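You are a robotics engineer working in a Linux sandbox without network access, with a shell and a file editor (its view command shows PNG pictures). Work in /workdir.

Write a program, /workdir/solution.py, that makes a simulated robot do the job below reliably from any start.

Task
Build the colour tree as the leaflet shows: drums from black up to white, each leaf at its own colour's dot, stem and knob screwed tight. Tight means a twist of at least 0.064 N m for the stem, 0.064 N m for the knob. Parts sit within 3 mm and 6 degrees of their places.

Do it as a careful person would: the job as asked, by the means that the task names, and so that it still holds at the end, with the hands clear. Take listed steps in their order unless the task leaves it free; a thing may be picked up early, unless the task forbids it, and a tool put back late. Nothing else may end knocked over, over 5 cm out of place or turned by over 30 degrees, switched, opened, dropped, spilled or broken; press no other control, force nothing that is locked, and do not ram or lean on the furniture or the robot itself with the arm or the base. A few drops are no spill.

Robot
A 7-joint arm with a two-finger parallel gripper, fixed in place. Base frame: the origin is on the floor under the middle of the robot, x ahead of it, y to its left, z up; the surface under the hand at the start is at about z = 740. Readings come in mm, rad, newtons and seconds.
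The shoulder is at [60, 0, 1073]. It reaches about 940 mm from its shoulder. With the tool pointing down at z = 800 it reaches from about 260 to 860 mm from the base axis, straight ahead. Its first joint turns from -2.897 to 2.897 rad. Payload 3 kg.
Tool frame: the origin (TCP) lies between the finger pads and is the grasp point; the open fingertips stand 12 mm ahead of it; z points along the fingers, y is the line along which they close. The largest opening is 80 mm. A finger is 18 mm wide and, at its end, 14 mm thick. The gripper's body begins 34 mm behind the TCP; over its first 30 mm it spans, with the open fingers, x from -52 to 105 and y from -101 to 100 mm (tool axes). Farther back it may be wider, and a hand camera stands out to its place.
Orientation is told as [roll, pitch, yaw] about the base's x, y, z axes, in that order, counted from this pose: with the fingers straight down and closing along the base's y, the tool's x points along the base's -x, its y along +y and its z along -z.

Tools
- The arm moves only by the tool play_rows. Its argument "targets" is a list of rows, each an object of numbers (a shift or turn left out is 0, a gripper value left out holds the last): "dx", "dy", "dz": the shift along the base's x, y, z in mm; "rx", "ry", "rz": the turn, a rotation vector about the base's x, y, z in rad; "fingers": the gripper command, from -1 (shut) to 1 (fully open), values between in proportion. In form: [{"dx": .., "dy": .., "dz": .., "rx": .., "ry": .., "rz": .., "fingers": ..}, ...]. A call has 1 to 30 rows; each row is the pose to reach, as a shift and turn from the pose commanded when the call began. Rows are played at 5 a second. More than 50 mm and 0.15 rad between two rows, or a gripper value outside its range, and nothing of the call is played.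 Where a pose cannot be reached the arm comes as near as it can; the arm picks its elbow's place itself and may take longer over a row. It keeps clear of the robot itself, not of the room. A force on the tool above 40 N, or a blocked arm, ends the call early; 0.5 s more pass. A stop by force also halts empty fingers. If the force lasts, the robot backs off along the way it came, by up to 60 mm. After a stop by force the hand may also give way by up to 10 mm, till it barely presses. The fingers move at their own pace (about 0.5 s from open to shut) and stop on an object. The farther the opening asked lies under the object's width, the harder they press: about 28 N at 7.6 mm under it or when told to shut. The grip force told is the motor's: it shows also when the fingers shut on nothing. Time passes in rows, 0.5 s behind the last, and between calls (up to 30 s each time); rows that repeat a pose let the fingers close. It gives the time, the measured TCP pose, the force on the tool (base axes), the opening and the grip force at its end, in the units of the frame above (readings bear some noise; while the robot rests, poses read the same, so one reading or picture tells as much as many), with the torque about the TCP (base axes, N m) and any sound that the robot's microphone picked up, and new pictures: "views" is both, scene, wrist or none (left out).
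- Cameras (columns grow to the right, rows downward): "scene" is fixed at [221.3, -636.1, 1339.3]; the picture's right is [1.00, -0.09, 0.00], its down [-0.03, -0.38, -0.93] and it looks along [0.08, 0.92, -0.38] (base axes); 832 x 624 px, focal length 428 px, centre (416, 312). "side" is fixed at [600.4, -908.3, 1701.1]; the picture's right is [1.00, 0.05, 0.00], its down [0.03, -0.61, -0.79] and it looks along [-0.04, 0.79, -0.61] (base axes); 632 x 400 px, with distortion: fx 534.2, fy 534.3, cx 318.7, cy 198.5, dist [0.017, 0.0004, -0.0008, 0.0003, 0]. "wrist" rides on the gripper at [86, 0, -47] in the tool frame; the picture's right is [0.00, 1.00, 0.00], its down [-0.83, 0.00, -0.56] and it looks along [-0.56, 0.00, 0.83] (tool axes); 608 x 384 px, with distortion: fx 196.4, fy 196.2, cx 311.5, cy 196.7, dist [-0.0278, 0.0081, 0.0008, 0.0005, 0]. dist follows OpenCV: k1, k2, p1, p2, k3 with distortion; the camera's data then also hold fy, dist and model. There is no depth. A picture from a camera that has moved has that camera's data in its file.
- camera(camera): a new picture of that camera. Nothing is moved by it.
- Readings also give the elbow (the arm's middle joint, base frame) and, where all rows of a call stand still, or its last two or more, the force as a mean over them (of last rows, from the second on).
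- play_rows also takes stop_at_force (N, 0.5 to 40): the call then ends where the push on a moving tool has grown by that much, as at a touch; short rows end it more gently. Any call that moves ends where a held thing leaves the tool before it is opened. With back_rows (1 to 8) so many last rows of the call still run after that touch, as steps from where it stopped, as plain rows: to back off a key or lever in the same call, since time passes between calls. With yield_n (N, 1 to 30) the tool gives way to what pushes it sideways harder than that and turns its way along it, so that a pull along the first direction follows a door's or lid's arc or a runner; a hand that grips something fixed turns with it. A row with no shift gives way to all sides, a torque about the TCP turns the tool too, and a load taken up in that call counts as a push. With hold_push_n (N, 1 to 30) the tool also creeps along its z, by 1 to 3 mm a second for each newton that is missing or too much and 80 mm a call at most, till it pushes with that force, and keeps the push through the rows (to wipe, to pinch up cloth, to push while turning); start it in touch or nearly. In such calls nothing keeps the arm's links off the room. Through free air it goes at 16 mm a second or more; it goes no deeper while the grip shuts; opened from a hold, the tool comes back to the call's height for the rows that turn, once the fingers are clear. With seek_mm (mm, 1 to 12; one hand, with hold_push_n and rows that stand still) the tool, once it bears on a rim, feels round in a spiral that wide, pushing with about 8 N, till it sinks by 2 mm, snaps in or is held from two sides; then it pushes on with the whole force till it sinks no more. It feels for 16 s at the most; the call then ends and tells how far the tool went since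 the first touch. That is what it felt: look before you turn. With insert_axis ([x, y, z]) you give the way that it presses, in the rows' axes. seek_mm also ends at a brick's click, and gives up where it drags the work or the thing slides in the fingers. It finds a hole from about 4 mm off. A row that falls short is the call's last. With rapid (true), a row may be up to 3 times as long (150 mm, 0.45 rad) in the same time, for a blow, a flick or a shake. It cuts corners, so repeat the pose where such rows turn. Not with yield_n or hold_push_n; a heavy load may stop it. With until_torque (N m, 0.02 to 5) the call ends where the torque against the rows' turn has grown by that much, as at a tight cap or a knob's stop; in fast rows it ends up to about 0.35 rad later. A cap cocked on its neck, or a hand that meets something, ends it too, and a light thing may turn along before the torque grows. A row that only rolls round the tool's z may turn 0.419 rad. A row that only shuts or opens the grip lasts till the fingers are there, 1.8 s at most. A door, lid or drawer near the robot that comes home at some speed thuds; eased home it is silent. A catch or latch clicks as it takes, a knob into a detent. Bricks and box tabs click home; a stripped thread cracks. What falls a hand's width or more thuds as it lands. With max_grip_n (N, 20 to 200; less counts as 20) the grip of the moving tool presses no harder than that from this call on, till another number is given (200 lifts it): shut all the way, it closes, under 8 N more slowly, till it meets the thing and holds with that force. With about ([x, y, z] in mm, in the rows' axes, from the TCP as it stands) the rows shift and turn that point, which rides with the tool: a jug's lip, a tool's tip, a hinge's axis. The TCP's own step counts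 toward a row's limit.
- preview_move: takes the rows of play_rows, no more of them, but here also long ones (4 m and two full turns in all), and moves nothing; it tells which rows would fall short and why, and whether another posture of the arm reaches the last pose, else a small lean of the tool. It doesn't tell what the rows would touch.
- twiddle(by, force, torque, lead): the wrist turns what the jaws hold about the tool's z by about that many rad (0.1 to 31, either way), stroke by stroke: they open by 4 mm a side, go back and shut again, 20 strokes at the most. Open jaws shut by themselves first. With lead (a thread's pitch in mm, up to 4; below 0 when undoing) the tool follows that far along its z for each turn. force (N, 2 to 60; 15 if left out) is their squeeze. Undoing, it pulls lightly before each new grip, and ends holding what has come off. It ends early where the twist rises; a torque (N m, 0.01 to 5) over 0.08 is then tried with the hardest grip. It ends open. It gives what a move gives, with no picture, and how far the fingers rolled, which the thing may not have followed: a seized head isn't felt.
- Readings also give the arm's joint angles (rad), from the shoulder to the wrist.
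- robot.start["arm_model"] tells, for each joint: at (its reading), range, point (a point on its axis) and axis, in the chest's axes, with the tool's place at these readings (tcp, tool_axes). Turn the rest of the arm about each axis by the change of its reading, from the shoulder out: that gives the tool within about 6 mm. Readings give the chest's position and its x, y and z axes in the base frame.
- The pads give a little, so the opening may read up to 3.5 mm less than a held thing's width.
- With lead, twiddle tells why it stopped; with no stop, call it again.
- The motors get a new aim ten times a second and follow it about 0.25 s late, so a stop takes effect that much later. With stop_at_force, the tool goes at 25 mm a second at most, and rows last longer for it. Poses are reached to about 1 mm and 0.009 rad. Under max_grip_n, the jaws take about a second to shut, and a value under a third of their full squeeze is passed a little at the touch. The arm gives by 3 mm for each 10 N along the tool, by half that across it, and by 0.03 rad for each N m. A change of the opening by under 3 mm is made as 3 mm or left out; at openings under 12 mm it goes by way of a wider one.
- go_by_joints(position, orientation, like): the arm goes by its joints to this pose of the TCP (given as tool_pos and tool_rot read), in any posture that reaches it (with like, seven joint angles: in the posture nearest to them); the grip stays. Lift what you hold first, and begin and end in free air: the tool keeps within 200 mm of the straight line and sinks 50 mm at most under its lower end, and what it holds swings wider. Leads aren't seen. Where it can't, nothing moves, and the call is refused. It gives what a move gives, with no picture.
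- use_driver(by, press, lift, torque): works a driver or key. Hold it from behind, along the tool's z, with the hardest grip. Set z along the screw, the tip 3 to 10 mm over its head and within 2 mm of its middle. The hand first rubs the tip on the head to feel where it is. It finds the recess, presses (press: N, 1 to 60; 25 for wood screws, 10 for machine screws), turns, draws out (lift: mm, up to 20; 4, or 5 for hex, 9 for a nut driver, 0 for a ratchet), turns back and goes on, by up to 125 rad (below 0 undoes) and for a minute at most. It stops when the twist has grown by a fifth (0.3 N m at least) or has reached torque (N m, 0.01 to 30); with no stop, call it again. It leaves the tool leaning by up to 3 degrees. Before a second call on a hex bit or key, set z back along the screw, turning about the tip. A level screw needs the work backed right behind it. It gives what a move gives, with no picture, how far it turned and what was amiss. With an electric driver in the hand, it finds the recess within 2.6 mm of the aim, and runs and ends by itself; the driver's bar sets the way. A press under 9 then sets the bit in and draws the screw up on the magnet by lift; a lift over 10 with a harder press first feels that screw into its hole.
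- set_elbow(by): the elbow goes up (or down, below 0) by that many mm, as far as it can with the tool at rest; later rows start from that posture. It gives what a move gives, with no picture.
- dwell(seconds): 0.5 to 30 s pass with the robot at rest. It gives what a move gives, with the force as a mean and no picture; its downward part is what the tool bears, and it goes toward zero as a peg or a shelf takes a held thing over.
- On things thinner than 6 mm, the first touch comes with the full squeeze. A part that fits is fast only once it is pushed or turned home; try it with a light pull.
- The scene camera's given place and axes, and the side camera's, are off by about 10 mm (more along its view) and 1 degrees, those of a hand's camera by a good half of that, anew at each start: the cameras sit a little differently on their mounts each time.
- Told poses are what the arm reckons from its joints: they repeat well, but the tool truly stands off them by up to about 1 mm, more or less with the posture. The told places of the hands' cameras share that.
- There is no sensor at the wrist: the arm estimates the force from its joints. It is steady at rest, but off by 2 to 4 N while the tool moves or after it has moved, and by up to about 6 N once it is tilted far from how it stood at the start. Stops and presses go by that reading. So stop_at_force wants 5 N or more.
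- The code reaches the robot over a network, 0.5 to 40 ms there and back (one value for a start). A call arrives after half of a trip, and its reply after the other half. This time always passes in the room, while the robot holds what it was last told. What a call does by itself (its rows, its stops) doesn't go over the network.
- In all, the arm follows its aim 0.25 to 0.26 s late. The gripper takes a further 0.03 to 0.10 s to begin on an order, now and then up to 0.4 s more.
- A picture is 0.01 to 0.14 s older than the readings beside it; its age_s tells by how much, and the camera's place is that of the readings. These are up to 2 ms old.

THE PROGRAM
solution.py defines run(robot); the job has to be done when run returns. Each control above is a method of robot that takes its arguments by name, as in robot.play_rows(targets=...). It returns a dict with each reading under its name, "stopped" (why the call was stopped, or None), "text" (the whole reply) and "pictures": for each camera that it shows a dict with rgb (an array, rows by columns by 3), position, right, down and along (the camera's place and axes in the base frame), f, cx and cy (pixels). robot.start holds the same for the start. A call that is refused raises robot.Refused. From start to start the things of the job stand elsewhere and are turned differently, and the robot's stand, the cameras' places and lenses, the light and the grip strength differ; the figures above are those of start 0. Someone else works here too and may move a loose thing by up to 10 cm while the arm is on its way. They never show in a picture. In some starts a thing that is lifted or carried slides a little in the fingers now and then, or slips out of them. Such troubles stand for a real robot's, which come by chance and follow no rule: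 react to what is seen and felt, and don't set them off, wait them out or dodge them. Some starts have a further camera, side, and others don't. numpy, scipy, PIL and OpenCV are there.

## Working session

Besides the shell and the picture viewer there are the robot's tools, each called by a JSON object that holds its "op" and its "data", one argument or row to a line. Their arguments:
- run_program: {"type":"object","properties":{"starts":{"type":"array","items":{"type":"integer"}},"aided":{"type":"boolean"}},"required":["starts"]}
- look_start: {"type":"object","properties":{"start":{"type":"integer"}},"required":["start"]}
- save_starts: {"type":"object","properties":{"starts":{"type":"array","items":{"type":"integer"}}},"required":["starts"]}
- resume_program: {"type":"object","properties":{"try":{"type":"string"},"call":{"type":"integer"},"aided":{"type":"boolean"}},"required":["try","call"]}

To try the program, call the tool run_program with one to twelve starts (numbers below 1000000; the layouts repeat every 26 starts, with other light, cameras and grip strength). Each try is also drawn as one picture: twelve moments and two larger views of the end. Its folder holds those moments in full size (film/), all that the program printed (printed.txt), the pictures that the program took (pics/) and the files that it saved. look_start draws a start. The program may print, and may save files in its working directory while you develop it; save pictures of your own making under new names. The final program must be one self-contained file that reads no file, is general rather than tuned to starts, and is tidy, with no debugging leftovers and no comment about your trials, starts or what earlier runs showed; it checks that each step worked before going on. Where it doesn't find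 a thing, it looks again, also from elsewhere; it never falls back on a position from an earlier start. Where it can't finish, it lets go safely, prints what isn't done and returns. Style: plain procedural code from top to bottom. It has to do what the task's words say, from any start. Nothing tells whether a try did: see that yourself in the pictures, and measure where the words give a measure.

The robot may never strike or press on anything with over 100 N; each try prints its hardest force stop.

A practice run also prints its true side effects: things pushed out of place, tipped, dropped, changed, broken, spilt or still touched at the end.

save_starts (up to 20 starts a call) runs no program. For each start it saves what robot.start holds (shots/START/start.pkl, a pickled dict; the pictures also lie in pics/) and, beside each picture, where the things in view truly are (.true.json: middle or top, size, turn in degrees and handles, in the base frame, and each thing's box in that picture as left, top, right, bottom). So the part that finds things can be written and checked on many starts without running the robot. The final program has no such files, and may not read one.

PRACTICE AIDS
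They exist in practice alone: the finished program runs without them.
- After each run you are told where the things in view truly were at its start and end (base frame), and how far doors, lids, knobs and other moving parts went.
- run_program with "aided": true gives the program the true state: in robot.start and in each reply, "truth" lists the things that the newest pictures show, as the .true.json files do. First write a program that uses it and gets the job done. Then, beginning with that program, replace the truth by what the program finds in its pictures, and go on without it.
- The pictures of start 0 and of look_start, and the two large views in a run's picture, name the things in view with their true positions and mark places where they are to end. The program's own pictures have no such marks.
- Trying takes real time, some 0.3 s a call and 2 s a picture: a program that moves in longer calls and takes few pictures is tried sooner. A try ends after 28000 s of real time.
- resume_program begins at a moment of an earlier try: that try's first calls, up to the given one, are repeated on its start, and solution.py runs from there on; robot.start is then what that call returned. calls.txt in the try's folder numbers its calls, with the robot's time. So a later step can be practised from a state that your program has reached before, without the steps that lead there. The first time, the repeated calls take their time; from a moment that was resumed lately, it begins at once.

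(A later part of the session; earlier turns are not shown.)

```bash
cd /workdir && cat src/50_leaves.py src/60_room.py
```

```text
# ---------------------------------------------------------------- seeing the leaves
# A standing leaf is (x, y, angle): its straight edge and the way its stepped edge faces.

def hue_and_saturation(rgb):
    """Of colours as they would look in a light where the table has its usual colour."""
    balanced = (np.asarray(rgb) * np.array([150, 118, 82]) / job.table_colour / 255).astype(np.float32)
    hsv = cv2.cvtColor(balanced.reshape(1, -1, 3), cv2.COLOR_RGB2HSV).reshape(balanced.shape)
    return np.radians(hsv[..., 0]), hsv[..., 1] * np.clip(hsv[..., 2] / 0.12, 0, 1)


def likeness(name, hue, saturation):
    """How much colours look like the leaf of that name, from 0 to 1."""
    to_others = np.array([wrap(other - job.hues[name]) for key, other in job.hues.items() if key != name])
    off = wrap(hue - job.hues[name])
    gap = np.where(off > 0, to_others[to_others > 0].min(), -to_others[to_others < 0].max())
    least = 0.15 + 0.42 * np.exp(-(wrap(hue - np.radians(30)) / np.radians(25)) ** 2)
    return np.exp(-(off / (0.5 * gap)) ** 4) * np.clip((saturation - least) / 0.15, 0, 1)


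def colour_volume(views, points, names):
    """For each name, the share of the views in which each point has that leaf's colour."""
    total, count = np.zeros((len(names),) + points.shape[:-1], np.float32), 0.0
    for view in views:
        distance = np.linalg.norm(points - view.place, axis=-1)
        seen = in_sight(view, points) * np.minimum(1, (300 / distance) ** 2)
        hue, saturation = hue_and_saturation(colours_at(view, points))
        total += [likeness(name, hue, saturation) * seen for name in names]
        count = count + seen
    return total / (count + 0.2 * len(views))


def match_leaf(views, name, middle, floor=RACK_FLOOR):
    """The standing leaf near middle that best explains the views' colours: (score, leaf)."""
    step, widths = 2.0, np.array(LEAVES[name][:1] + LEAVES[name][:4]) * CELL
    depths = np.array([1, 12, 36, 60, 84])
    weights = np.array([4.0, 1.0, 1.0, 0.7, 0.4])
    grid = level_grid(at_height(middle, floor + LEAF_HEIGHT), 90, step)
    volume = colour_volume(views, grid - depths[:, None, None, None] * UP, [name])[0]
    offsets = level_grid(np.zeros(3), 60, step)
    best = (-1.0, None)
    for angle in np.arange(120) * np.pi / 60:
        along, across = offsets @ heading(angle) + 40, offsets @ heading(angle + np.pi / 2)
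        score = 0
        for layer, width, weight in zip(volume, widths, weights):
            on = np.exp(-(across / 2) ** 2) * np.clip(np.minimum(along, width - along) / 2 + 0.5, 0, 1)
            near = (np.abs(across) < 9) & (along > -14) & (along < width + 14)
            kernel = on / on.sum() - 0.7 * near / near.sum()
            score = score + weight * cv2.filter2D(layer, -1, kernel.astype(np.float32), borderType=cv2.BORDER_CONSTANT)
        peak = np.unravel_index(score.argmax(), score.shape)
        if score[peak] > best[0]:
            best = (score[peak], np.array([*(grid[peak] - 40 * heading(angle))[:2], angle]))
    return best[0] / weights.sum(), best[1]


def slots_apart(leaf, other):
    """How many slots of one rack other stands to the left of leaf, or None if they don't share one."""
    shift = at_height(other, 0) - at_height(leaf, 0)
    along, across = shift @ heading(leaf[2]), shift @ heading(leaf[2] + np.pi / 2)
    count = int(round(across / RACK_PITCH))
    parallel = abs(wrap(other[2] - leaf[2])) < 0.14 and abs(along) < 7 + 0.07 * abs(across)
    return count if parallel and abs(across - count * RACK_PITCH) < 5 and abs(count) < 5 else None


def rack_slot(rack, number):
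    """The pose of a leaf in that slot of a rack, which is given as the pose of its slot 0."""
    return np.array([*(rack[:2] + number * RACK_PITCH * heading(rack[2] + np.pi / 2)[:2]), rack[2]])


def top_edge(leaf, name, top=RACK_FLOOR + LEAF_HEIGHT):
    return at_height(leaf, top) + np.arange(4, LEAVES[name][0] * CELL - 3, 2.0)[:, None] * heading(leaf[2])


def find_leaves(views, names):
    """Where the named leaves stand. Clear ones give the racks, whose other slots are then tried."""
    grid = level_grid(at_height(job.base, RACK_FLOOR + LEAF_HEIGHT), 560, 4.0)
    volumes = colour_volume(views, grid - np.array([2, 30])[:, None, None, None] * UP, names).mean(1)
    loose = {}
    for name, volume in zip(names, volumes):
        volume = blurred(volume, 3) - 0.7 * blurred(volume, 9)
        peaks = (volume == cv2.dilate(volume, np.ones((25, 25)))) & (volume >= 0.6 * volume.max())
        likely = grid[peaks][np.argsort(-volume[peaks])[:2]]
        loose[name] = max((match_leaf(views, name, p) for p in likely), key=lambda match: match[0])
    found, free = {}, []
    for seed in sorted(loose, key=lambda name: -loose[name][0]):
        if seed in found:
            continue
        numbers = {name: slots_apart(loose[seed][1], loose[name][1]) for name in loose if name not in found}
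        numbers = {name: k for name, k in numbers.items() if k or name == seed}
        if len(numbers) < 2:
            continue

        def misfit(rack):
            errors = np.array([rack_slot(rack, k) - loose[name][1] for name, k in numbers.items()])
            return np.r_[errors[:, :2].ravel(), 50 * wrap(errors[:, 2])]

        rack = least_squares(misfit, loose[seed][1]).x
        found.update({name: rack_slot(rack, k) for name, k in numbers.items()})
        free += [rack_slot(rack, k) for k in range(max(numbers.values()) - 4, min(numbers.values()) + 5)
                 if k not in numbers.values()]
    for name in [name for name in names if name not in found]:
        options = free + [loose[name][1]]
        scores = [colour_volume(views, top_edge(leaf, name) - UP, [name]).mean() for leaf in options]
        scores[-1] *= 0.4 if free else 1
        trace('leaf', name, np.array(scores))
        if max(scores) > 0.04:
            found[name] = options[int(np.argmax(scores))]
    return found


# A leaf's full pose is (corner, axes): the outer lower corner of its foot, and as columns the
# ways toward its stepped edge, through its thickness and toward its top.

def leaf_pose(leaf, floor, tilt=0.0):
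    """The full pose of a leaf that stands on floor, leaning outward by tilt."""
    along, across = heading(leaf[2]), heading(leaf[2] + np.pi / 2)
    return at_height(leaf, floor) + FOOT_LENGTH * along, turned(across * tilt) @ np.array([along, across, UP]).T


def leaf_boxes(name):
    """The rows and the foot of a leaf as (left, bottom, right, top), counted from its corner."""
    rows = [(-FOOT_LENGTH, LEAF_HEIGHT - ROW * (k + 1), cells * CELL - FOOT_LENGTH, LEAF_HEIGHT - ROW * k)
            for k, cells in enumerate(LEAVES[name])]
    return np.array(rows + [(-FOOT_LENGTH, 0, 0, LEAF_HEIGHT - 5 * ROW)])


def bearing(eye, points):
    """The angle from straight down toward the straight edge, at which eye sees points of a leaf."""
    return np.arctan2(eye[0] - points[..., 0], eye[2] - points[..., -1])


def pierce(name, eye, bearings):
    """The points at which sight lines in a leaf's plane enter it and leave it."""
    ways = -np.stack([np.sin(bearings), np.zeros_like(bearings), np.cos(bearings)], -1)
    t = (leaf_boxes(name).reshape(-1, 2, 2) - eye[::2]) / (ways[:, None, None, ::2] + 1e-9)
    enter, leave = t.min(2).max(2), t.max(2).min(2)
    hit = enter <= leave
    enter, leave = np.where(hit, enter, 400).min(1), np.where(hit, leave, 0).max(1)
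    return [eye * [1, 0, 1] + ways * depth[:, None] for depth in (enter, leave)]


def leaf_corners(name, eye):
    """The corners of a leaf that eye sees, by rising bearing."""
    boxes = leaf_boxes(name)
    corners = np.unique(np.concatenate([boxes[:1, [0, 3]], boxes[:, [2, 1]], boxes[:, [2, 3]]]), axis=0)
    corners = corners[np.argsort(bearing(eye, corners))]
    met = [pierce(name, eye, bearing(eye, corners) + off)[0][:, ::2] for off in (-0.002, 0.002)]
    return corners[np.min([np.linalg.norm(m - corners, axis=1) for m in met], 0) < 4]


def fit_leaf_sideways(view, name, pose, held, reach):
    """Corrects a leaf's pose across its plane, from the two sides of the strip that it makes edge-on."""
    corner, axes = pose
    eye = (camera_pose(view)[0] - corner) @ axes
    ends = bearing(eye, leaf_corners(name, eye)[[0, -1]])
    bearings = np.linspace(ends[0] + 0.015, ends[1] - 0.03, 70)
    near, far = pierce(name, eye, bearings)
    used = (np.linalg.norm(near - eye, axis=1) < 300) & (near[:, 2] > (-1 if held else 25))
    near, far = near[used], far[used]
    nearer = np.linalg.norm(near - eye, axis=1) / np.linalg.norm(far - eye, axis=1)
    ticks = np.arange(-2 * reach - 6, 2 * reach + 6, 0.2)
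    edges = edge_strength(view, corner + near @ axes.T, np.tile(axes[:, 1], (len(near), 1)), ticks)
    lever = (1 - near[:, 2] / LEAF_HEIGHT) if held else (near[:, 0] + 34) / 51
    offsets, turns = np.meshgrid(np.arange(-reach, reach, 0.15) * (0.4 if held else 1), np.arange(-reach, reach, 0.15))
    middle = offsets[..., None] + turns[..., None] * lever
    rows = np.broadcast_to(np.arange(len(near)), middle.shape)
    score = 0
    for side in (-1, 1):
        edge = middle + side * LEAF_HALF
        edge = side * np.maximum(side * edge, side * (eye[1] + (edge - eye[1]) * nearer))
        score = score + map_coordinates(edges, [rows, (edge - ticks[0]) / 0.2], order=1).mean(2) / 2
    peak = np.unravel_index(score.argmax(), score.shape)
    offset, turn = offsets[peak], turns[peak]
    if held:
        return (corner + axes[:, 1] * (offset + turn), axes @ turned([turn / LEAF_HEIGHT, 0, 0])), score[peak]
    return (corner + axes[:, 1] * (offset + turn * 34 / 51), axes @ turned([0, 0, turn / 51])), score[peak]


def fit_leaf_lengthwise(view, name, pose, held, reach):
    """Corrects a leaf's pose within its plane, from where its corners cross the strip."""
    corner, axes = pose
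    eye = (camera_pose(view)[0] - corner) @ axes
    corners = leaf_corners(name, eye)
    ends, step = bearing(eye, corners[[0, -1]]), 0.001
    bearings = np.arange(ends[0] - 0.2, ends[1] + 0.2, step)
    near = pierce(name, eye, np.clip(bearings, ends[0] + 0.002, ends[1] - 0.002))[0]
    depth = np.minimum(np.linalg.norm((near - eye)[:, ::2], axis=1), 250)
    points = eye * [1, 0, 1] - depth[:, None] * np.stack([np.sin(bearings), 0 * bearings, np.cos(bearings)], -1)
    points = corner + (points[:, None] + np.outer([-0.9, 0, 0.9], [0, 1, 0])) @ axes.T
    line = colours_at(view, points).mean(1)
    slope = np.linalg.norm(gaussian_filter1d(line, 3, axis=0, order=1), axis=1) * 5
    edges = slope / (slope + 0.1 * np.linalg.norm(gaussian_filter1d(line, 8, axis=0), axis=1) + 3)
    edges *= project(view, points[:, 1])[:, 1] < view.rgb.shape[0] - 40
    clues = [0.5 * edges] * len(corners)
    for end, inward in ((0, 1), (-1, -1)):
        inside = inward * (bearings - ends[end])
        own = np.median(line[(inside > 0.04) & (inside < 0.12)], 0)
        alike = np.exp(-np.sum((tint(line) - tint(own)) ** 2, axis=1) / 0.13 ** 2)
        alike = gaussian_filter1d(alike * np.minimum(1, 2.2 * line.sum(1) / (own.sum() + 1)), 8)
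        clues[end] = edges * (0.3 + 2 * np.clip(np.roll(alike, -16 * inward) - np.roll(alike, 16 * inward), 0, 1))
    slides = np.arange(-3, 12.1, 0.5) if held else [0.0]
    tilts = np.arange(-0.1, 0.101, 0.005) if held else [0.0]
    shift, slide, tilt = np.meshgrid(np.arange(-reach, reach, 0.2), slides, tilts)
    pivot = np.array([-34.0, LEAF_HEIGHT - 8])
    score = -0.06 * np.log1p((slide / 1.2) ** 2 + (tilt / 0.012) ** 2) - 0.002 * shift ** 2 * held
    for point, clue in zip(corners, clues):
        if held or point[1] > 25:
            x, z = point - pivot
            moved = np.stack([point[0] + shift + tilt * z, point[1] - slide - tilt * x], -1)
            score = score + np.interp(bearing(eye, moved), bearings, clue)
    peak = np.unravel_index(score.argmax(), score.shape)
    trace('lengthwise', name, shift[peak], slide[peak], tilt[peak], score[peak])
    pivot = np.array([pivot[0], 0, pivot[1]])
    new_axes = axes @ turned([0, tilt[peak], 0])
    return (corner + axes @ (pivot + [shift[peak], 0, -slide[peak]]) - new_axes @ pivot, new_axes), score[peak]


def fit_leaf(view, name, pose, held):
    """A leaf's pose from an edge-on view, and how clearly its sides and its corners show."""
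    pose, _ = fit_leaf_sideways(view, name, pose, held, 7.0)
    pose, corners = fit_leaf_lengthwise(view, name, pose, held, 9.0)
    pose, sides = fit_leaf_sideways(view, name, pose, held, 2.0)
    return pose, sides, corners


def colour_name(view, name, pose):
    """The name of the dot whose hue the top edge of a leaf at that pose comes nearest to."""
    spots = [(x - FOOT_LENGTH, 0, LEAF_HEIGHT) for x in np.arange(6, LEAVES[name][0] * CELL - 4, 2.0)]
    hue, saturation = hue_and_saturation(np.median(colours_at(view, pose[0] + spots @ pose[1].T), 0))
    return min(job.hues, key=lambda key: abs(wrap(job.hues[key] - hue))) if saturation > 0.2 else None


# ---------------------------------------------------------------- what stands where

def place_of(name):
    """Where a leaf belongs in the base."""
    angle = job.base[2] + DOT_ANGLES[list(DOTS).index(name)]
    return np.array([*(job.base[:2] + SLOT_START * heading(angle)[:2]), angle])


def grip_point(leaf, z=LEAF_GRIP):
    return at_height(leaf, z) + FOOT_LENGTH / 2 * heading(leaf[2])


def rack_of(name):
    """The names of the leaves that came in the same rack, with their slots counted from this one."""
    numbers = {other: slots_apart(job.home[name], job.home[other]) for other in job.home}
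    return {other: number for other, number in numbers.items() if number is not None}


def obstacles(but=()):
    """Points on the upper rims of all that stands on the table, but the named things."""
    ring = heading(np.arange(12) * np.pi / 6)
    points = [at_height(job.base, BASE_TOP) + (BASE_RADIUS + 3) * heading(np.arange(60) * np.pi / 30),
              job.walls + 30 * UP]
    for name, foot in job.parts.items():
        if name not in but and (name not in job.done or name == 'stem'):
            points += [foot + radius * ring + height * UP for radius, height in SHAPES[KINDS[name]]]
    if 'stem' not in but:
        points.append([at_height(job.base if 'stem' in job.done else job.parts['stem'], STEM_TIP)])
    if DRUMS[0] in job.done and 'stem' not in but:
        points.append(at_height(job.base, STACK_TOP) + 20 * ring)
    for name, slot in job.slots.items():
        if name not in but:
            points += [at_height(rack_slot(slot, side), RACK_TOP) + np.linspace(-6, 74, 7)[:, None] * heading(slot[2])
                       for side in (-0.5, 0, 0.5)]
        if name in job.done or name not in but:
            corner, axes = leaf_pose(place_of(name), SLOT_FLOOR) if name in job.done else leaf_pose(slot, RACK_FLOOR)
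            points += [corner + np.array([(x, 0, top) for x in np.arange(right, left - 1, -CELL)]) @ axes.T
                       for left, _, right, top in leaf_boxes(name)[:4]]
    return np.concatenate(points)


def clearance(p, attitude, opening, points):
    """The least gap between the hand, on its way down to that pose, and the table or the points."""
    balls = [(0, side * (opening / 2 + out), z, radius) for side in (-1, 1)
             for out, z, radius in ((7, 3, 10), (11, -14, 13))]
    balls += [(0, y, z, 28) for y in range(-76, 77, 19) for z in (-59, -90)]
    balls += [(88, 0, -52, 22), (55, 0, -72, 14), (-34, 0, -56, 18), (0, 0, -135, 52), (0, 0, -200, 70)]
    balls = np.array(balls, float)
    middles = p + balls[:, :3] @ tool_axes(np.asarray(attitude, float)).T
    between = middles[:, None] - points
    between[..., 2] = np.maximum(between[..., 2], 0)
    gaps = np.linalg.norm(between, axis=2).min(1) - balls[:, 3]
    return min(gaps[:4].min() + 8, gaps[4:].min(), (middles[4:, 2] - balls[4:, 3]).min() - TABLE)


def roomiest_attitude(p, opening, but, pitches):
    """The attitude in which the hand reaches p with most room round it, upright if that will do."""
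    points = obstacles(but)
    points = points[np.linalg.norm((points - p)[:, :2], axis=1) < 260]
    points = np.concatenate([points, np.zeros((1, 3))])
    options = [(azimuth(p) + turn, pitch, 0) for pitch in pitches for turn in np.arange(-11, 13) * np.pi / 12]

    def merit(attitude):
        spare = min(spare_reach(p, attitude), spare_reach(at_height(p, CLEAR), attitude))
        return (min(clearance(p, attitude, opening, points), 18) + 3 * min(spare - SPARE, 0)
                - 12 * abs(attitude[1]) - 3 * (attitude[1] != 0) - abs(wrap(attitude[0] - azimuth(p) - 0.4)))

    attitude = max(options, key=merit)
    trace('attitude', np.array(attitude), clearance(p, attitude, opening, points), spare_reach(p, attitude))
    return within_wrist_range(attitude, p)


def take_stock(views=()):
    """Looks over the table and notes where the parts that are still needed stand."""
    views = list(views) + survey()
    names = [name for name in KINDS if name not in job.done]
    job.parts.update(find_round_parts(views, names))
    leaves = find_leaves(views, [name for name in LEAVES if name not in job.done])
    job.home = {**leaves, **job.home}
    for name, leaf in leaves.items():
        job.slots.update({other: rack_slot(leaf, number) for other, number in rack_of(name).items()})
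    job.slots.update(leaves)
    job.views, job.walls = views, large_things(views)
    trace('stock', job.parts, job.slots)
```

```bash
cd /workdir && cat src/70_rounds.py src/80_planting.py dev/dbg.py dev/x6.py
```

```text
# ---------------------------------------------------------------- handling the round parts

def holding(width):
    return abs(job.opening - width) < 0.5 + 0.15 * width


def sight_round(name, view, reach):
    """Corrects a round part's place from a close view; tells whether it is there."""
    rings = SHAPES[KINDS[name]]
    foot, score = fit_round([view], job.parts[name], rings, reach)
    foot, score = fit_round([view], foot, rings, 1.6)
    trace('sight', name, foot, foot - job.parts[name], score)
    if score > 0.14:
        job.parts[name] = foot
    return score > 0.14


def pick_round(name):
    """Takes a round part off the table; job.held is then its foot in the tool's frame."""
    height, width = GRIPS[KINDS[name]]
    opening = min(width + 22, 80)
    pitches = [0.0] if name == 'stem' else np.arange(-8, 9) * 0.09
    for _ in range(4):
        if name not in job.parts:
            take_stock()
            continue
        attitude = roomiest_attitude(job.parts[name] + height * UP, opening, [name], pitches)
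        view = look_from(at_height(job.parts[name], CLEAR), attitude, clear=CLEAR, opening=80)
        there = sight_round(name, view, 9.0)
        if there:
            move(job.parts[name] + (height + 36) * UP, attitude, step=30, rest=2, opening=opening, picture=True)
            there = sight_round(name, snapshot(), 4.0)
        if there:
            grip = job.parts[name] + height * UP
            move(grip + 26 * UP, attitude)
            there = not move(grip, attitude, step=5, rest=2, stop_at_force=8)
        if there:
            set_fingers(0)
            job.held, job.pitch = (job.parts[name] - job.tcp) @ job.tool * [1, 0, 1], attitude[1]
            trace('held', name, job.held, job.opening)
            if holding(width):
                move(job.tcp + 25 * UP, attitude, step=8)
                move(at_height(job.tcp, HIGH - 40 if name == 'stem' else CLEAR), attitude)
                if holding(width):
                    return
        set_fingers(opening)
        take_stock()
    raise Stuck(f'the {name} could not be picked up')


def check_base(view):
    """Makes sure of the base's pose, and looks for it anew if it isn't where it was."""
    if update_base(view):
        return True
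    score, base = search_base(view, job.base, 150)
    if score > 1.2:
        job.base, base = base, job.base
        if update_base(view):
            return True
        job.base = base
    return False


def over_middle(z, attitude, x=0.0, y=0.0, tilt=0.0):
    """The tool's pose that has the held part's foot at height z, so far off the base's middle."""
    along, across = heading(attitude[0]), heading(attitude[0] + np.pi / 2)
    tool = turned(-tilt * along) @ tool_axes(attitude)
    return at_height(job.base, z) + x * along + y * across - tool @ job.held, tool


def foot_in_hand():
    return job.tcp + job.tool @ job.held


def sight_held_round(name, view):
    """Measures how a round part lies in the fingers."""
    if name == 'stem':
        foot, score = fit_stem_end(view, foot_in_hand())
    else:
        foot, score = fit_round([view], foot_in_hand(), SHAPES[KINDS[name]], 5.0)
    trace('in hand', name, (foot - view.tcp) @ view.tool, job.held, score)
    if score > 0.2 and name == 'stem':
        job.held = (foot - view.tcp) @ view.tool


def thread_on(name, rim, through, bottom):
    """Lowers the held part onto the base's axis from above rim, to bottom at most.

    It is on once its foot gets below the height through. Where it bears on an edge before that,
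    it is tilted and swept across till its low side catches, and then righted.
    """
    width, way = GRIPS[KINDS[name]][1], 1 if name == 'stem' else -1
    attitude = roomiest_attitude(over_middle(bottom, job.attitude)[0], width + 12, [name, 'stem'], [job.pitch])
    travel(over_middle(rim + 14, attitude)[0], attitude, max(job.tcp[2], CLEAR), picture=True)
    for attempt, x in enumerate((0, 0, 1.5, -1.5, 3, -3, 5, -5)):
        go(over_middle(rim + 14, attitude), step=10, rest=2, picture=True) if attempt else None
        view = snapshot()
        if not holding(width) or not check_base(view):
            return False
        sight_held_round(name, view)
        go(over_middle(rim + 4, attitude, x), step=5, rest=1)
        for sweep in range(3):
            go(over_middle(bottom, attitude, x), step=3, stop_at_force=6)
            z = foot_in_hand()[2]
            trace('felt', name, x, z, job.reply['ft_force'], bool(job.reply['stopped']))
            if z < through:
                return holding(width)
            if sweep < 2:
                play([over_middle(z + up, attitude, x, way * y, tilt) for y, up, tilt in SWEEP])
    return False


def let_go(opening):
    set_fingers(opening)
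    move(job.tcp + 20 * UP, step=10)
    move(at_height(job.tcp, max(CLEAR, job.tcp[2])))


def screw_tight(name):
    """Turns the held part till it bears the tightening twist."""
    for _ in range(5):
        note(job.robot.twiddle(by=31, force=20, torque=TWIST, lead=1.0))
        brief('twiddle')
        if 'rose to the torque' in job.reply['text']:
            return True
    return False


def set_down_nearer(name):
    """Stands the held part on the freest spot near the robot."""
    spots = level_grid(at_height(job.base, TABLE), 300, 10.0).reshape(-1, 3)
    spots = spots[np.abs(np.linalg.norm((spots - SHOULDER)[:, :2], axis=1) - 560) < 150]
    gaps = np.linalg.norm((spots[:, None] - obstacles([name]))[..., :2], axis=2).min(1)
    gaps[np.linalg.norm(spots - at_height(job.base, TABLE), axis=1) < BASE_RADIUS] = 0
    gaps[covered(job.views, spots) > 0.4] = 0
    spot = spots[np.argmax(np.minimum(gaps, 110) - 0.05 * np.linalg.norm(spots - job.parts[name], axis=1))]
    attitude = roomiest_attitude(spot - job.tool @ job.held, 50, [name], [job.pitch])
    p = spot - tool_axes(attitude) @ job.held
    travel(p + 15 * UP, attitude, CLEAR)
    move(p - 4 * UP, attitude, step=3, stop_at_force=6)
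    job.parts[name] = at_height(job.tcp + job.tool @ job.held, TABLE)
    let_go(job.opening + 20)


def fit_stem():
    pick_round('stem')
    job.held[2] -= 8
    return thread_on('stem', BASE_TOP, BASE_TOP - 5, BASE_TOP - 12) and screw_tight('stem')


def fit_drum(name):
    pick_round(name)
    seat = BASE_TOP + DRUM_HEIGHT * DRUMS.index(name)
    return thread_on(name, STEM_TIP, STEM_SHOULDER - 8, max(seat - 3, STEM_TIP - 52))


def fit_crown():
    pick_round('crown')
    return thread_on('crown', STEM_TIP, STACK_TOP + 4, STACK_TOP - 3)


def fit_knob():
    pick_round('knob')
    if job.pitch:
        set_down_nearer('knob')
        pick_round('knob')
    return thread_on('knob', STEM_TIP, STEM_TIP - 3, STEM_SHOULDER) and screw_tight('knob')


# ---------------------------------------------------------------- handling the leaves

def facing(leaf):
    """The attitude in which the camera looks at a leaf's stepped edge."""
    return within_wrist_range((leaf[2] + np.pi, 0, 0), grip_point(leaf))


def sight_leaf(name):
    """Corrects a leaf's place from above it; tells whether it is there."""
    for _ in range(3):
        leaf = job.slots[name]
        view = look_from(grip_point(leaf, LEAF_GRIP + 41), facing(leaf), clear=CLEAR, opening=30)
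        pose, sides, corners = fit_leaf(view, name, leaf_pose(leaf, RACK_FLOOR), False)
        seen = np.array([*(pose[0] - FOOT_LENGTH * pose[1][:, 0])[:2], np.arctan2(pose[1][1, 0], pose[1][0, 0])])
        trace('leaf', name, seen, seen - leaf, sides, corners, colour_name(view, name, pose))
        if sides < 0.3 or colour_name(view, name, pose) != name:
            return False
        job.slots[name] = seen
        if apart(seen, leaf) < 4 and abs(wrap(seen[2] - leaf[2])) < 0.04:
            return True
    return False


def grip_leaf(name, z=LEAF_GRIP):
    """Shuts the fingers on a leaf in its rack; job.held is then its pose in the tool's frame."""
    if not sight_leaf(name):
        return False
    leaf = job.slots[name]
    move(grip_point(leaf, LEAF_GRIP + 22), facing(leaf), opening=20)
    if not move(grip_point(leaf, z), facing(leaf), step=5, rest=2, stop_at_force=8):
        set_fingers(0)
        corner, axes = leaf_pose(leaf, RACK_FLOOR)
        job.held = ((corner - job.tcp) @ job.tool * [1, 0, 1], np.diag([1.0, -1.0, -1.0]))
        if holding(2 * LEAF_HALF):
            return True
    let_go(20)
    return False


def rack_paths(start, plans, pivots):
    """Poses of a gripped leaf's middle as it turns its rack about pivots and drives it, by turns."""
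    poses = [np.tile(start, (len(plans), 1))]
    for stage in range(3):
        turn, share, drive = plans[:, 3 * stage:3 * stage + 3].T
        x, y, angle = poses[-1].T
        pivot = pivots * np.clip(share, 0, 1)
        for t in (0.25, 0.5, 0.75, 1):
            new = angle + t * turn
            poses.append(np.stack([x + pivot * (np.sin(new) - np.sin(angle)),
                                   y + pivot * (np.cos(angle) - np.cos(new)), new], 1))
        x, y, angle = poses[-1].T
        poses += [np.stack([x - t * drive * np.sin(angle), y + t * drive * np.cos(angle), angle], 1)
                  for t in (1 / 3, 2 / 3, 1)]
    return np.stack(poses, 1)


def plan_steering(handle):
    """A way to slide a rack by one of its leaves, so that all in it are in reach, near its home."""
    rack = rack_of(handle)
    middle = RACK_PITCH * (min(rack.values()) + max(rack.values())) / 2
    start, home = ([*grip_point(leaf)[:2], leaf[2]] for leaf in (job.slots[handle], job.home[handle]))
    left = RACK_PITCH * np.array([number for name, number in rack.items() if name not in job.done])
    points = obstacles(rack)
    points = points[(np.linalg.norm(points[:, :2] - start[:2], axis=1) < 300) & (points[:, 2] < STACK_TOP - 30)]
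    weights = np.where(points[:, 2] < BASE_TOP - 1, 1.0, 6.0)

    def cost(plans):
        paths = rack_paths(start, plans, middle)
        places, along, across = paths * [1, 1, 0], heading(paths[..., 2]), heading(paths[..., 2] + np.pi / 2)
        centres = places + middle * across
        gaps = np.maximum(np.abs(along @ points.T - np.sum(centres * along, 2)[..., None]) - 42,
                          np.abs(across @ points.T - np.sum(centres * across, 2)[..., None]) - 96)
        contact = (np.maximum(5 - gaps, 0) * weights).max(2)
        reach = np.linalg.norm((places - SHOULDER)[..., :2], axis=2).max(1)
        ends = np.linalg.norm((places[:, -1:] + left[:, None] * across[:, -1:] - SHOULDER)[..., :2], axis=2).max(1)
        away = np.linalg.norm(centres[:, -1] - at_height(home, 0) - middle * heading(home[2] + np.pi / 2), axis=1)
        length = np.linalg.norm(np.diff(paths, axis=1) * [1, 1, 95], axis=2).sum(1)
        return (contact.max(1) + contact.mean(1) + 5 * np.maximum(reach - 790, 0) + 5 * np.maximum(ends - 776, 0)
                + 0.3 * np.hypot(away, 95 * wrap(paths[:, -1, 2] - home[2])) + 0.04 * length)

    chance = np.random.default_rng(0)
    spread = np.tile([0.5, 0.6, 50], 3)
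    plans = np.tile([0, 0.5, 0], 3) + chance.normal(size=(1500, 9)) * spread
    for _ in range(25):
        best = plans[np.argsort(cost(plans))[:40]]
        spread = spread * 0.85
        plans = np.concatenate([best, np.repeat(best, 10, 0) + chance.normal(size=(400, 9)) * spread * 0.5])
    trace('plan', handle, best[0], cost(best[:1]))
    return rack_paths(start, best[:1], middle)[0]


def steer_rack(handle):
    """Slides a rack over the table by one of its leaves."""
    if not grip_leaf(handle, LEAF_GRIP - 8):
        return False
    z, yaw, angle = job.aim[0][2], facing(job.slots[handle])[0], job.slots[handle][2]
    for x, y, new in plan_steering(handle)[1:]:
        if move(np.array([x, y, z]), (yaw + new - angle, 0, 0), step=6, swing=0.05, stop_at_force=15):
            break
    angle = job.attitude[0] + np.pi
    leaf = np.array([*(job.tcp - FOOT_LENGTH / 2 * heading(angle))[:2], angle])
    job.slots.update({name: rack_slot(leaf, number) for name, number in rack_of(handle).items()})
    let_go(20)
    return True


def pick_leaf(name):
    """Draws a leaf out of its rack. A rack out of reach is first slid nearer, and later back."""
    def spare(other):
        return spare_reach(grip_point(job.slots[other]), facing(job.slots[other]))

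    returned = False
    for _ in range(6):
        if name not in job.slots:
            take_stock()
            continue
        mates = [other for other in rack_of(name) if other not in job.done]
        astray = apart(job.slots[name], job.home[name]) > 20 or abs(wrap(job.slots[name][2] - job.home[name][2])) > 0.2
        if spare(name) < SPARE:
            going = steer_rack(max(mates, key=spare))
        elif mates == [name] and astray and not returned:
            going = returned = steer_rack(name)
        else:
            going = grip_leaf(name)
            if going:
                move(job.aim[0] + 28 * UP, step=8)
                foot = job.tcp + 115 * UP - 128 * UP
                lean = turned(0.1 * (spare(name) < 50) * heading(azimuth(foot) - np.pi / 2))
                move(foot + lean @ (128 * UP), within_wrist_range(attitude_of(lean @ job.tool), foot), step=20)
                if holding(2 * LEAF_HALF):
                    return
        if not going:
            take_stock()
    raise Stuck(f'the {name} leaf could not be picked up')


def leaf_in_hand():
    return job.tcp + job.tool @ job.held[0], job.tool @ job.held[1]


def over_slot(name, height, outward=0.0, sideways=0.0, tilt=0.0):
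    """The tool's pose that has the held leaf's corner so far from the outer end of its slot's mouth."""
    corner, axes = leaf_pose(place_of(name), BASE_TOP + height, tilt)
    tool = axes @ job.held[1].T
    return corner + outward * heading(place_of(name)[2]) + sideways * axes[:, 1] - tool @ job.held[0], tool


def corner_depth():
    return BASE_TOP - leaf_in_hand()[0][2]


def sight_held_leaf(name, view):
    """Measures how the leaf lies in the fingers."""
    (corner, axes), sides, corners = fit_leaf(view, name, leaf_in_hand(), True)
    held = ((corner - view.tcp) @ view.tool, view.tool.T @ axes)
    trace('in hand', name, held[0], held[0] - job.held[0], turn_between(np.diag([1.0, -1, -1]), held[1]), sides, corners)
    if sides > 0.3:
        job.held = held


def slip_into_slot(name, sweep, inset):
    """Sweeps the tilted leaf's corner across its slot till it drops in, then rights the leaf and seats it."""
    tilt = next((t for t in (0.15, 0.12) if spare_reach(over_slot(name, 5, 8, 0, t)[0], attitude_of(over_slot(name, 5, 8, 0, t)[1])) > 15), 0.09)
    if go(over_slot(name, 12, 7, 0, tilt), step=15, swing=0.05) or go(over_slot(name, 3, -inset, 0, tilt), step=4, rest=1):
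        return False
    zigzag = zip(np.linspace(0.5, -2.5, 13), np.sin(np.arange(13) * np.pi / 4) * sweep)
    play([over_slot(name, height, -inset, side, tilt) for height, side in zigzag])
    play([over_slot(name, height, -inset, 0, tilt) for height in (-3.5, -4.5, -5.5, -6.5)], stop_at_force=6)
    trace('probe', name, corner_depth(), job.reply['ft_force'])
    if corner_depth() < 4.5:
        return False
    play([over_slot(name, -6, 0.7, 0, t) for t in np.r_[tilt, np.linspace(tilt, 0, 8)]]
         + [over_slot(name, height) for height in (-8, -10, -12, -14, -16, -17)], stop_at_force=8)
    trace('seat', name, corner_depth(), job.reply['ft_force'], job.attitude[1:])
    return corner_depth() > 11 and holding(2 * LEAF_HALF)


def fit_leaf_in_base(name):
    pick_leaf(name)
    p, tool = over_slot(name, 135, 10)
    travel(p, attitude_of(tool), p[2], picture=True)
    check_base(snapshot())
    for sweep, inset in ((2, 1.8), (3, 3), (3.5, 1), (4, 4)):
        go(over_slot(name, 60, 10), step=20, rest=2, picture=True)
        if not holding(2 * LEAF_HALF):
            return False
        view = snapshot()
        check_base(view)
        sight_held_leaf(name, view)
        if slip_into_slot(name, sweep, inset):
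            return True
        move(job.tcp + 18 * UP, step=5)
    return False


import pickle as _pk
np.set_printoptions(suppress=True, linewidth=200)
_log=open('log.txt','w')
def trace(*a):
    _log.write(' '.join(str(np.round(x,3) if isinstance(x,(np.ndarray,float,np.floating)) else x) for x in a)+'\n'); _log.flush()
_n=[0]
def keep(view):
    _n[0]+=1
    d=dict(vars(view)); d['rgb']=view.rgb.astype(np.uint8); d['truth']=job.reply.get('truth'); d['mount']=job.mount; d['base']=getattr(job,'base',None)
    _pk.dump(d,open('view%03d.pkl'%_n[0],'wb')); trace('view',_n[0])
def dump_state(name='state.pkl'):
    _pk.dump({k:v for k,v in vars(job).items() if k not in ('robot','reply')},open(name,'wb'))
def load_state(path,robot):
    vars(job).update(_pk.load(open(path,'rb'))); job.robot=robot; note(robot.start)
def brief(tag):
    t=[l for l in job.reply['text'].split('\n') if not l.startswith(('chest','elbow','joint','pictures','tool_rot'))]
    trace(tag,'|','; '.join(t))

def over(name,h,lat=0,rad=0):
    a=job.base[2]+DOT_ANGLES[list(DOTS).index(name)]
    p=at_height(job.base,BASE_TOP+128+h)+(SLOT_START+34+rad)*heading(a)+lat*heading(a+np.pi/2)
    return p,within_wrist_range((a+np.pi,0,0),p)
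def foot(name,x=0):
    p,a=over(name,0); F=np.array([heading(a[0]+np.pi),heading(a[0]-np.pi/2),UP])
    return F@(job.tcp+job.tool@[x,0,128]-(p-128*UP))
def run(robot):
    job.robot, job.mount = robot, np.zeros(6)
    job.parts, job.slots, job.home, job.done = {}, {}, {}, []
    note(robot.start)
    take_stock(find_base())
    steps = [('stem', fit_stem)] + [(n, lambda n=n: fit_drum(n)) for n in DRUMS] + [(n, lambda n=n: fit_leaf_in_base(n)) for n in LEAVES] + [('crown', fit_crown), ('knob', fit_knob)]
    for name, step in steps:
        trace('=====', name); dump_state('state_%s.pkl' % name)
        if not step():
            print('FAILED', name, job.reply['time_s']); snapshot(); return
        let_go(job.opening + 10)
        job.done.append(name)
    look_at(at_height(job.base, 820), 300, (azimuth(job.base), 0.1, 0))
    print('done')
```

```bash
cd /workdir && cat dev/lib.py dev/r6.py dev/mkstate.py; ls dev runs runs/019_start2 | head -150
```

```text
import sys, glob, pickle, json, os, time
sys.path.insert(0,'/workdir/dev')
import numpy as np
from PIL import Image
from geo import sheet, truth
np.set_printoptions(suppress=True,precision=3,linewidth=200)
def trace(*a): print(*[np.round(x,3) if isinstance(x,(np.ndarray,float,np.floating)) else x for x in a])
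for _f in sorted(glob.glob('/workdir/src/[0-9]*.py')): exec(compile(open(_f).read(),_f,'exec'))
job.mount=np.zeros(6)
def save(im,path='/workdir/v/a.png',g=1.0,k=1):
    im=np.clip(np.asarray(im,float),0,255); im=(255*(im/255)**g).astype(np.uint8)
    if k!=1: im=cv2.resize(im,None,fx=k,fy=k,interpolation=cv2.INTER_CUBIC)
    Image.fromarray(im).save(path)
def loadv(f):
    d=pickle.load(open(f,'rb')); d['rgb']=d['rgb'].astype(np.float32); return SimpleNamespace(**d)
def loadrun(r):
    vs=[loadv(f) for f in sorted(glob.glob(f'/workdir/runs/{r}/view*.pkl'))]
    m=[v for v in vs if v.base is not None]
    if m: job.mount=m[0].mount; job.base=m[0].base
    return vs
def show(vs,out='/workdir/v/a.png',cols=3,scale=1): sheet([(v.rgb if hasattr(v,'rgb') else v).clip(0,255).astype(np.uint8) for v in vs],out,cols,scale)
def table_colour(vs):
    ring=at_height(job.base,TABLE)+135*heading(np.arange(90)*np.pi/45)
    job.table_colour=np.median(np.concatenate([colours_at(v,ring)[in_sight(v,ring)] for v in vs[1:6]]),0)
def truth_of(vs):
    T={}
    for v in vs:
        for t in v.truth or []: T[t['name'].replace(' colour leaf','')]=t
    return T
R10=sorted(r for r in os.listdir('/workdir/runs') if r[:3]=='010')
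def setup(r):
    vs=loadrun(r); table_colour(vs)
    dots=np.median([colours_at(v,dot_places(job.base)) for v in vs[:5]],0)
    job.hues=dict(zip(DOTS,hue_and_saturation(dots)[0])); return vs
def true_leaf(t):
    a=np.radians(t['yaw']); return np.array([*(np.array(t['centre'])-heading(a)*t['size'][0]/2)[:2],a])
def overlay(v,name,pose,box=(100,384,230,390),k=3):
    im=cv2.resize((255*(v.rgb/255)**0.7).astype(np.uint8),None,fx=k,fy=k,interpolation=cv2.INTER_CUBIC)
    eye=(camera_pose(v)[0]-pose[0])@pose[1]
    for x,z in leaf_corners(name,eye):
        for y in (-1,1):
            a,b=((project(v,pose[0]+np.array([[x,2*y,z],[x,4*y,z]])@pose[1].T)+0.5)*k-0.5)
            cv2.line(im,tuple((a*16).astype(int)),tuple((b*16).astype(int)),(255,255,255),1,cv2.LINE_AA,4)
    return im[box[0]*k:box[1]*k,box[2]*k:box[3]*k]
from lib import *
def state(r,n): vars(job).update(pickle.load(open(f'/workdir/runs/{r}/state_{n}.pkl','rb')))
def V(r,k): return loadv(f'/workdir/runs/{r}/view{k:03d}.pkl')
def held_views(r):
    out=[];k=0
    for l in open(f'/workdir/runs/{r}/log.txt'):
        if l.startswith('view '): k=int(l.split()[1])
        if l.startswith('in hand'): out.append((l[8:l.index('[')].strip(),k))
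    return out
if __name__=='__main__':
    r='019_start2'; state(r,'crown'); ims=[]; seen=set()
    for n,k in held_views(r):
        if n in LEAVES and n not in seen:
            seen.add(n); v=V(r,k); nom=(v.tcp+v.tool@[34,0,128],v.tool@np.diag([1.,-1,-1]))
            t=truth_of([v]).get(n); 
            if t: print(n,(np.array(t['centre'])-v.tcp)@v.tool,t['size'],t['tilt'],t['foot_top_z'],v.tcp[2])
            if n in ('dark blue','purple','teal','green'): ims.append(overlay(v,n,nom,box=(70,330,275,345),k=4))
    show(ims,cols=4)
import sys,pickle
d=pickle.load(open(sys.argv[1],'rb'))
if len(sys.argv)<3: d.pop('views',None)
open('/workdir/dev/st.py','w').write('STATE=%r\n'%pickle.dumps(d))
dev:
base.py
cal0.py
cal1.py
cal_s0.npy
dbg.py
e1.py
e2.py
e3.py
e4.py
e5.py
geo.py
lib.py
m1.py
m2.py
m3.py
mkstate.py
r1.py
r2.py
r3.py
r4.py
r5.py
r6.py
st.py
st38.py
t1.py
t2.py
t3.py
t4.py
t5.py
t6.py
t7.py
t8.py
vis0.py
x1.py
x2.py
x3.py
x4.py
x5.py
x6.py
x7.py

runs:
003_start25
004_start0
005_start0
006_start0
007_start0
008_start0
009_start0
009_start19
010_start26
010_start28
010_start33
010_start35
010_start38
010_start39
010_start40
010_start43
010_start47
010_start50
010_start51
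010_start56
011_start38
012_start38
013_start38
014_start21
015_start2
016_start2
017_start2
018_start2
019_start2

runs/019_start2:
calls.txt
film
film.png
log.txt
pics
printed.txt
solution.py
state_black drum.pkl
state_crown.pkl
state_dark blue.pkl
state_dark grey drum.pkl
state_green.pkl
state_knob.pkl
state_light blue.pkl
state_lime.pkl
state_mid grey drum.pkl
state_orange.pkl
state_pale grey drum.pkl
state_pink.pkl
state_purple.pkl
state_red.pkl
state_stem.pkl
state_teal.pkl
state_white drum.pkl
state_yellow.pkl
view001.pkl
view002.pkl
view003.pkl
view004.pkl
view005.pkl
view006.pkl
view007.pkl
view008.pkl
view009.pkl
view010.pkl
view011.pkl
view012.pkl
view013.pkl
view014.pkl
view015.pkl
view016.pkl
view017.pkl
view018.pkl
view019.pkl
view020.pkl
view021.pkl
view022.pkl
view023.pkl
view024.pkl
view025.pkl
view026.pkl
view027.pkl
view028.pkl
view029.pkl
view030.pkl
view031.pkl
view032.pkl
view033.pkl
view034.pkl
view035.pkl
view036.pkl
view037.pkl
view038.pkl
view039.pkl
view040.pkl
view041.pkl
view042.pkl
view043.pkl
view044.pkl
view045.pkl
view046.pkl
view047.pkl
view048.pkl
view049.pkl
view050.pkl
view051.pkl
```

```bash
cd /workdir && grep -v "^play\|^view\|^base\|^lengthwise\|^candidate\|^stock\|^attitude" runs/019_start2/log.txt | cut -c1-330 | head -150
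```

```text
calibration [489.261 275.573   0.158  -0.188  -1.586   0.512  -5.822  -0.01   -0.002  -0.008] 0.046 [10, 10, 10, 10, 10, 10]
leaf yellow [0.495 0.224]
===== stem
sight stem [228.661 596.973 740.   ] [-0.1  1.9  0. ] 0.442
sight stem [227.961 597.973 740.   ] [-0.7  1.   0. ] 0.401
held stem [  0.449  -0.    144.198] 11.5
in hand stem [  3.429  -1.205 136.196] [  0.449  -0.    136.198] 0.372
felt stem 0 756.009 [-1.2, -0.1, 2.7] True
twiddle | time_s: 158.7; tool_pos: [487.0, 275.1, 889.6]; ft_force: [0.1, 0.1, 0.1]; mean force: [-0.28, -0.25, 0.54]; wrist_torque: [-0.02, 0.0, 0.08]; opening: 19.6; grip_force: 0.0; fingers rolled: 18.675; strokes: 7
twiddle | time_s: 200.8; tool_pos: [487.3, 274.7, 888.7]; ft_force: [1.0, -1.1, 0.6]; mean force: [0.94, -1.12, 0.58]; wrist_torque: [0.01, 0.08, -0.01]; opening: 19.6; grip_force: 0.1; fingers rolled: 6.458; strokes: 5; stopped: the twist at the wrist rose to the torque asked for
===== black drum
sight black drum [512.761  36.373 740.   ] [0.2 0.  0. ] 0.438
sight black drum [512.861  36.373 740.   ] [0.1 0.  0. ] 0.425
held black drum [ 0.09  -0.    22.001] 37.8
in hand black drum [ 0.21  -1.075 22.   ] [ 0.09  -0.    22.001] 0.455
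felt black drum 0 857.899 [-2.7, 2.8, 1.8] False
===== dark grey drum
sight dark grey drum [322.361 176.773 740.   ] [ 0.1 -0.1  0. ] 0.368
sight dark grey drum [322.761 176.773 740.   ] [0.4 0.  0. ] 0.381
held dark grey drum [-0.002 -0.    21.7  ] 38.1
in hand dark grey drum [-0.642 -1.245 21.7  ] [-0.002 -0.    21.7  ] 0.434
felt dark grey drum 0 857.7 [-1.9, -0.3, 1.6] False
===== mid grey drum
sight mid grey drum [115.861 382.773 740.   ] [-1.9  5.4  0. ] 0.205
sight mid grey drum [118.161 376.773 740.   ] [ 2.3 -6.   0. ] 0.276
held mid grey drum [ 0.397  0.    21.703] 37.8
in hand mid grey drum [-2.297 -0.859 21.713] [ 0.397  0.    21.703] 0.368
felt mid grey drum 0 898.096 [-1.1, 0.6, 1.4] True
felt mid grey drum 0 857.398 [-5.8, -3.9, 1.4] False
===== pale grey drum
sight pale grey drum [632.261 121.573 740.   ] [0.2 0.2 0. ] 0.315
sight pale grey drum [630.061 116.773 740.   ] [-2.2 -4.8  0. ] 0.006
sight pale grey drum [696.586  65.955 740.   ] [ 0.2 -0.3  0. ] 0.379
sight pale grey drum [696.186  65.955 740.   ] [-0.4  0.   0. ] 0.317
held pale grey drum [-0.075  0.    22.301] 38.1
in hand pale grey drum [ 0.131 -1.344 22.298] [-0.075  0.    22.301] 0.228
felt pale grey drum 0 888.199 [-1.4, 1.6, 0.8] True
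===== white drum
sight white drum [237.186 347.955 740.   ] [-0.2 -0.7  0. ] 0.53
sight white drum [237.486 348.455 740.   ] [0.3 0.5 0. ] 0.481
held white drum [ 4.367 -0.    21.262] 39.2
in hand white drum [ 3.565 -1.155 21.415] [ 4.367 -0.    21.262] 0.143
felt white drum 0 860.1 [-1.6, -0.3, 0.7] True
===== light blue
leaf light blue [348.559 439.809  -2.32 ] [ 0.152  0.675 -6.268] 0.571 1.993 light blue
in hand light blue [ 35.462   2.767 126.4  ] [ 1.4    2.767 -1.499] [-0.015 -0.     0.   ] 0.586 3.18
probe light blue 6.239 [-0.3, -1.1, 1.7]
seat light blue 12.636 [-1.4, 0.3, 0.4] [-0.003 -0.021]
===== teal
leaf teal [773.288 209.281  -2.615] [ 2.561  0.326 -6.268] 0.48 2.112 teal
in hand teal [ 36.473   0.84  127.8  ] [ 2.4   0.84 -0.5 ] [ 0. -0.  0.] 0.482 2.702
probe teal 6.681 [1.5, 0.2, 0.2]
seat teal 13.474 [-0.7, -1.3, 2.4] [-0.002 -0.002]
===== green
short time_s: 453.2
tool_pos: [275.5, 472.2, 954.6]
tool_rot: [0.005, 0.0, 1.16]
ft_force: [-0.9, 1.4, 0.8]
wrist_torque: [-0.24, -0.17, 0.1]
opening: 13.4
grip_force: 0.1
joint angles: [2.857, -0.866, -1.592, 2.225, -0.983, 1.148, 0.642]
elbow: [315.0, 10.9, 1277.0]
out of reach, approached as far as the arm can: row 22 (row 22: joint 1 at its end (1 is at the shoulder); short by 11.0 mm and 0.105 rad)
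joints allow a turn about the tool's z of: [1.396, -4.363]
chest position: [-0.1, -0.1, 1073.1]
chest axes: [[1.0, 0.0, 0.0], [0.0, 1.0, 0.0], [0.0, 0.0, 1.0]]
short time_s: 453.9
tool_pos: [274.7, 473.0, 955.1]
tool_rot: [-0.002, -0.004, 1.147]
ft_force: [-0.6, 1.8, 0.1]
wrist_torque: [-0.08, -0.14, 0.13]
opening: 13.4
grip_force: 0.1
joint angles: [2.859, -0.89, -1.583, 2.225, -1.009, 1.169, 0.675]
elbow: [319.9, 10.0, 1271.2]
out of reach, approached as far as the arm can: row 1 (row 1: joint 1 at its end (1 is at the shoulder); short by 6.0 mm and 0.035 rad)
joints allow a turn about the tool's z of: [1.396, -4.363]
chest position: [-0.1, -0.1, 1073.1]
chest axes: [[1.0, 0.0, 0.0001], [0.0, 1.0, 0.0], [-0.0001, 0.0, 1.0]]
short time_s: 454.8
tool_pos: [273.3, 473.7, 955.8]
tool_rot: [0.004, -0.012, 1.117]
ft_force: [-1.3, 1.9, 0.4]
wrist_torque: [-0.22, -0.19, 0.03]
opening: 13.4
grip_force: 0.0
joint angles: [2.855, -0.887, -1.581, 2.229, -1.007, 1.155, 0.705]
elbow: [319.1, 10.0, 1272.1]
out of reach, approached as far as the arm can: row 2 (row 2: joint 1 at its end (1 is at the shoulder); short by 5.0 mm and 0.035 rad)
joints allow a turn about the tool's z of: [1.396, -4.363]
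chest position: [-0.1, -0.1, 1073.1]
chest axes: [[1.0, 0.0, 0.0], [0.0, 1.0, 0.0], [0.0, 0.0, 1.0]]
short time_s: 455.7
tool_pos: [273.1, 474.9, 956.7]
tool_rot: [0.004, -0.01, 1.1]
ft_force: [-0.5, 1.5, 0.6]
wrist_torque: [-0.22, -0.01, 0.0]
opening: 13.4
grip_force: 0.1
joint angles: [2.859, -0.881, -1.583, 2.225, -1.002, 1.155, 0.719]
elbow: [318.1, 11.0, 1273.0]
out of reach, approached as far as the arm can: row 2 (row 2: joint 1 at its end (1 is at the shoulder); short by 3.0 mm and 0.017 rad)
joints allow a turn about the tool's z of: [1.396, -4.363]
chest position: [-0.1, -0.1, 1073.1]
chest axes: [[1.0, 0.0, 0.0], [0.0, 1.0, 0.0], [0.0, 0.0, 1.0]]
leaf green [265.016 517.882  -2.323] [-1.058 -0.1   -6.271] 0.277 3.728 green
leaf green [265.651 517.898  -2.32 ] [-0.477 -0.66  -6.268] 0.604 2.219 green
in hand green [ 38.554   2.247 125.827] [ 3.825  2.247 -1.667] [-0.018  0.005 -0.   ] 0.359 1.748
probe green 6.327 [-1.8, 0.6, -0.1]
seat green 12.036 [-2.9, 0.8, 0.7] [-0.005 -0.012]
===== dark blue
leaf dark blue [811.544 143.392  -2.619] [ 2.736  0.415 -6.268] 0.49 2.588 dark blue
in hand dark blue [ 40.911   0.781 124.529] [ 7.493  0.781 -3.705] [0.   0.02 0.  ] 0.457 2.379
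probe dark blue 5.497 [-1.8, 3.1, 2.5]
seat dark blue 2.537 [-1.6, -0.3, 0.1] [-0.098 -0.005]
in hand dark blue [ 47.982   0.133 121.309] [ 7.071 -0.648 -3.22 ] [ 0.007  0.05  -0.   ] 0.43 2.91
probe dark blue 3.444 [-3.3, 1.0, 0.6]
in hand dark blue [ 57.742   0.727 118.487] [ 9.761  0.594 -2.822] [-0.     0.135 -0.   ] 0.45 2.539
probe dark blue 6.108 [0.0, 0.3, 2.9]
seat dark blue 3.529 [-0.5, 0.3, 4.9] [-0.244 -0.002]
in hand dark blue [ 54.246   0.814 120.452] [-3.496  0.087  1.965] [ 0.001  0.15  -0.   ] 0.437 2.797
probe dark blue 5.952 [-0.9, -0.9, -0.8]
seat dark blue 12.279 [1.5, 0.0, 2.4] [-0.152 -0.002]
===== lime
leaf lime [376.085 413.988  -2.323] [ 0.224  0.609 -6.271] 0.439 1.52 lime
in hand lime [ 35.81   -1.373 127.668] [ 1.975 -1.373 -0.832] [ 0.009 -0.005 -0.   ] 0.448 2.83
probe lime 7.025 [-1.0, 0.6, -1.6]
seat lime 12.704 [-2.3, -1.2, 2.0] [0.002 0.01 ]
===== purple
leaf purple [735.219 275.289  -2.616] [ 0.283 -0.529 -6.266] 0.478 2.696 purple
in hand purple [ 42.961   0.182 123.076] [ 8.605  0.182 -4.856] [0.   0.05 0.  ] 0.489 2.754
probe purple 6.275 [-2.4, 1.6, 0.1]
seat purple 4.479 [-0.5, -1.1, 0.0] [-0.129  0.003]
in hand purple [ 52.398  -0.052 118.626] [ 9.437 -0.234 -4.45 ] [ 0.002  0.115 -0.   ] 0.448 3.33
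probe purple 4.622 [-0.4, 1.6, 1.9]
seat purple 8.469 [0.0, 0.6, 0.9] [-0.118 -0.003]
in hand purple [ 62.817  -0.137 116.15 ] [10.419 -0.085 -2.476] [ 0.003  0.175 -0.   ] 0.461 3.098
probe purple 5.683 [-2.4, 0.8, 2.0]
seat purple 3.115 [-0.6, 0.4, 4.8] [-0.281  0.002]
in hand purple [ 60.228  -0.507 117.86 ] [-2.588 -0.37   1.71 ] [ 0.008  0.21  -0.   ] 0.466 3.208
probe purple 6.692 [-1.0, 0.6, 0.5]
seat purple 12.756 [-2.2, -2.0, 2.3] [-0.208  0.01 ]
===== yellow
leaf yellow [792.619 176.586  -2.613] [ 2.279  0.399 -6.263] 0.478 1.404 yellow
in hand yellow [ 36.558  -1.228 126.968] [ 2.8   -1.228 -1.5  ] [ 0.001 -0.     0.   ] 0.519 2.072
probe yellow 6.444 [-1.4, -0.1, 1.3]
seat yellow 12.52 [-0.3, 0.0, 1.4] [0.004 0.   ]
===== pink
leaf pink [320.756 465.641  -2.323] [-0.238 -0.328 -6.271] 0.453 1.47 pink
```

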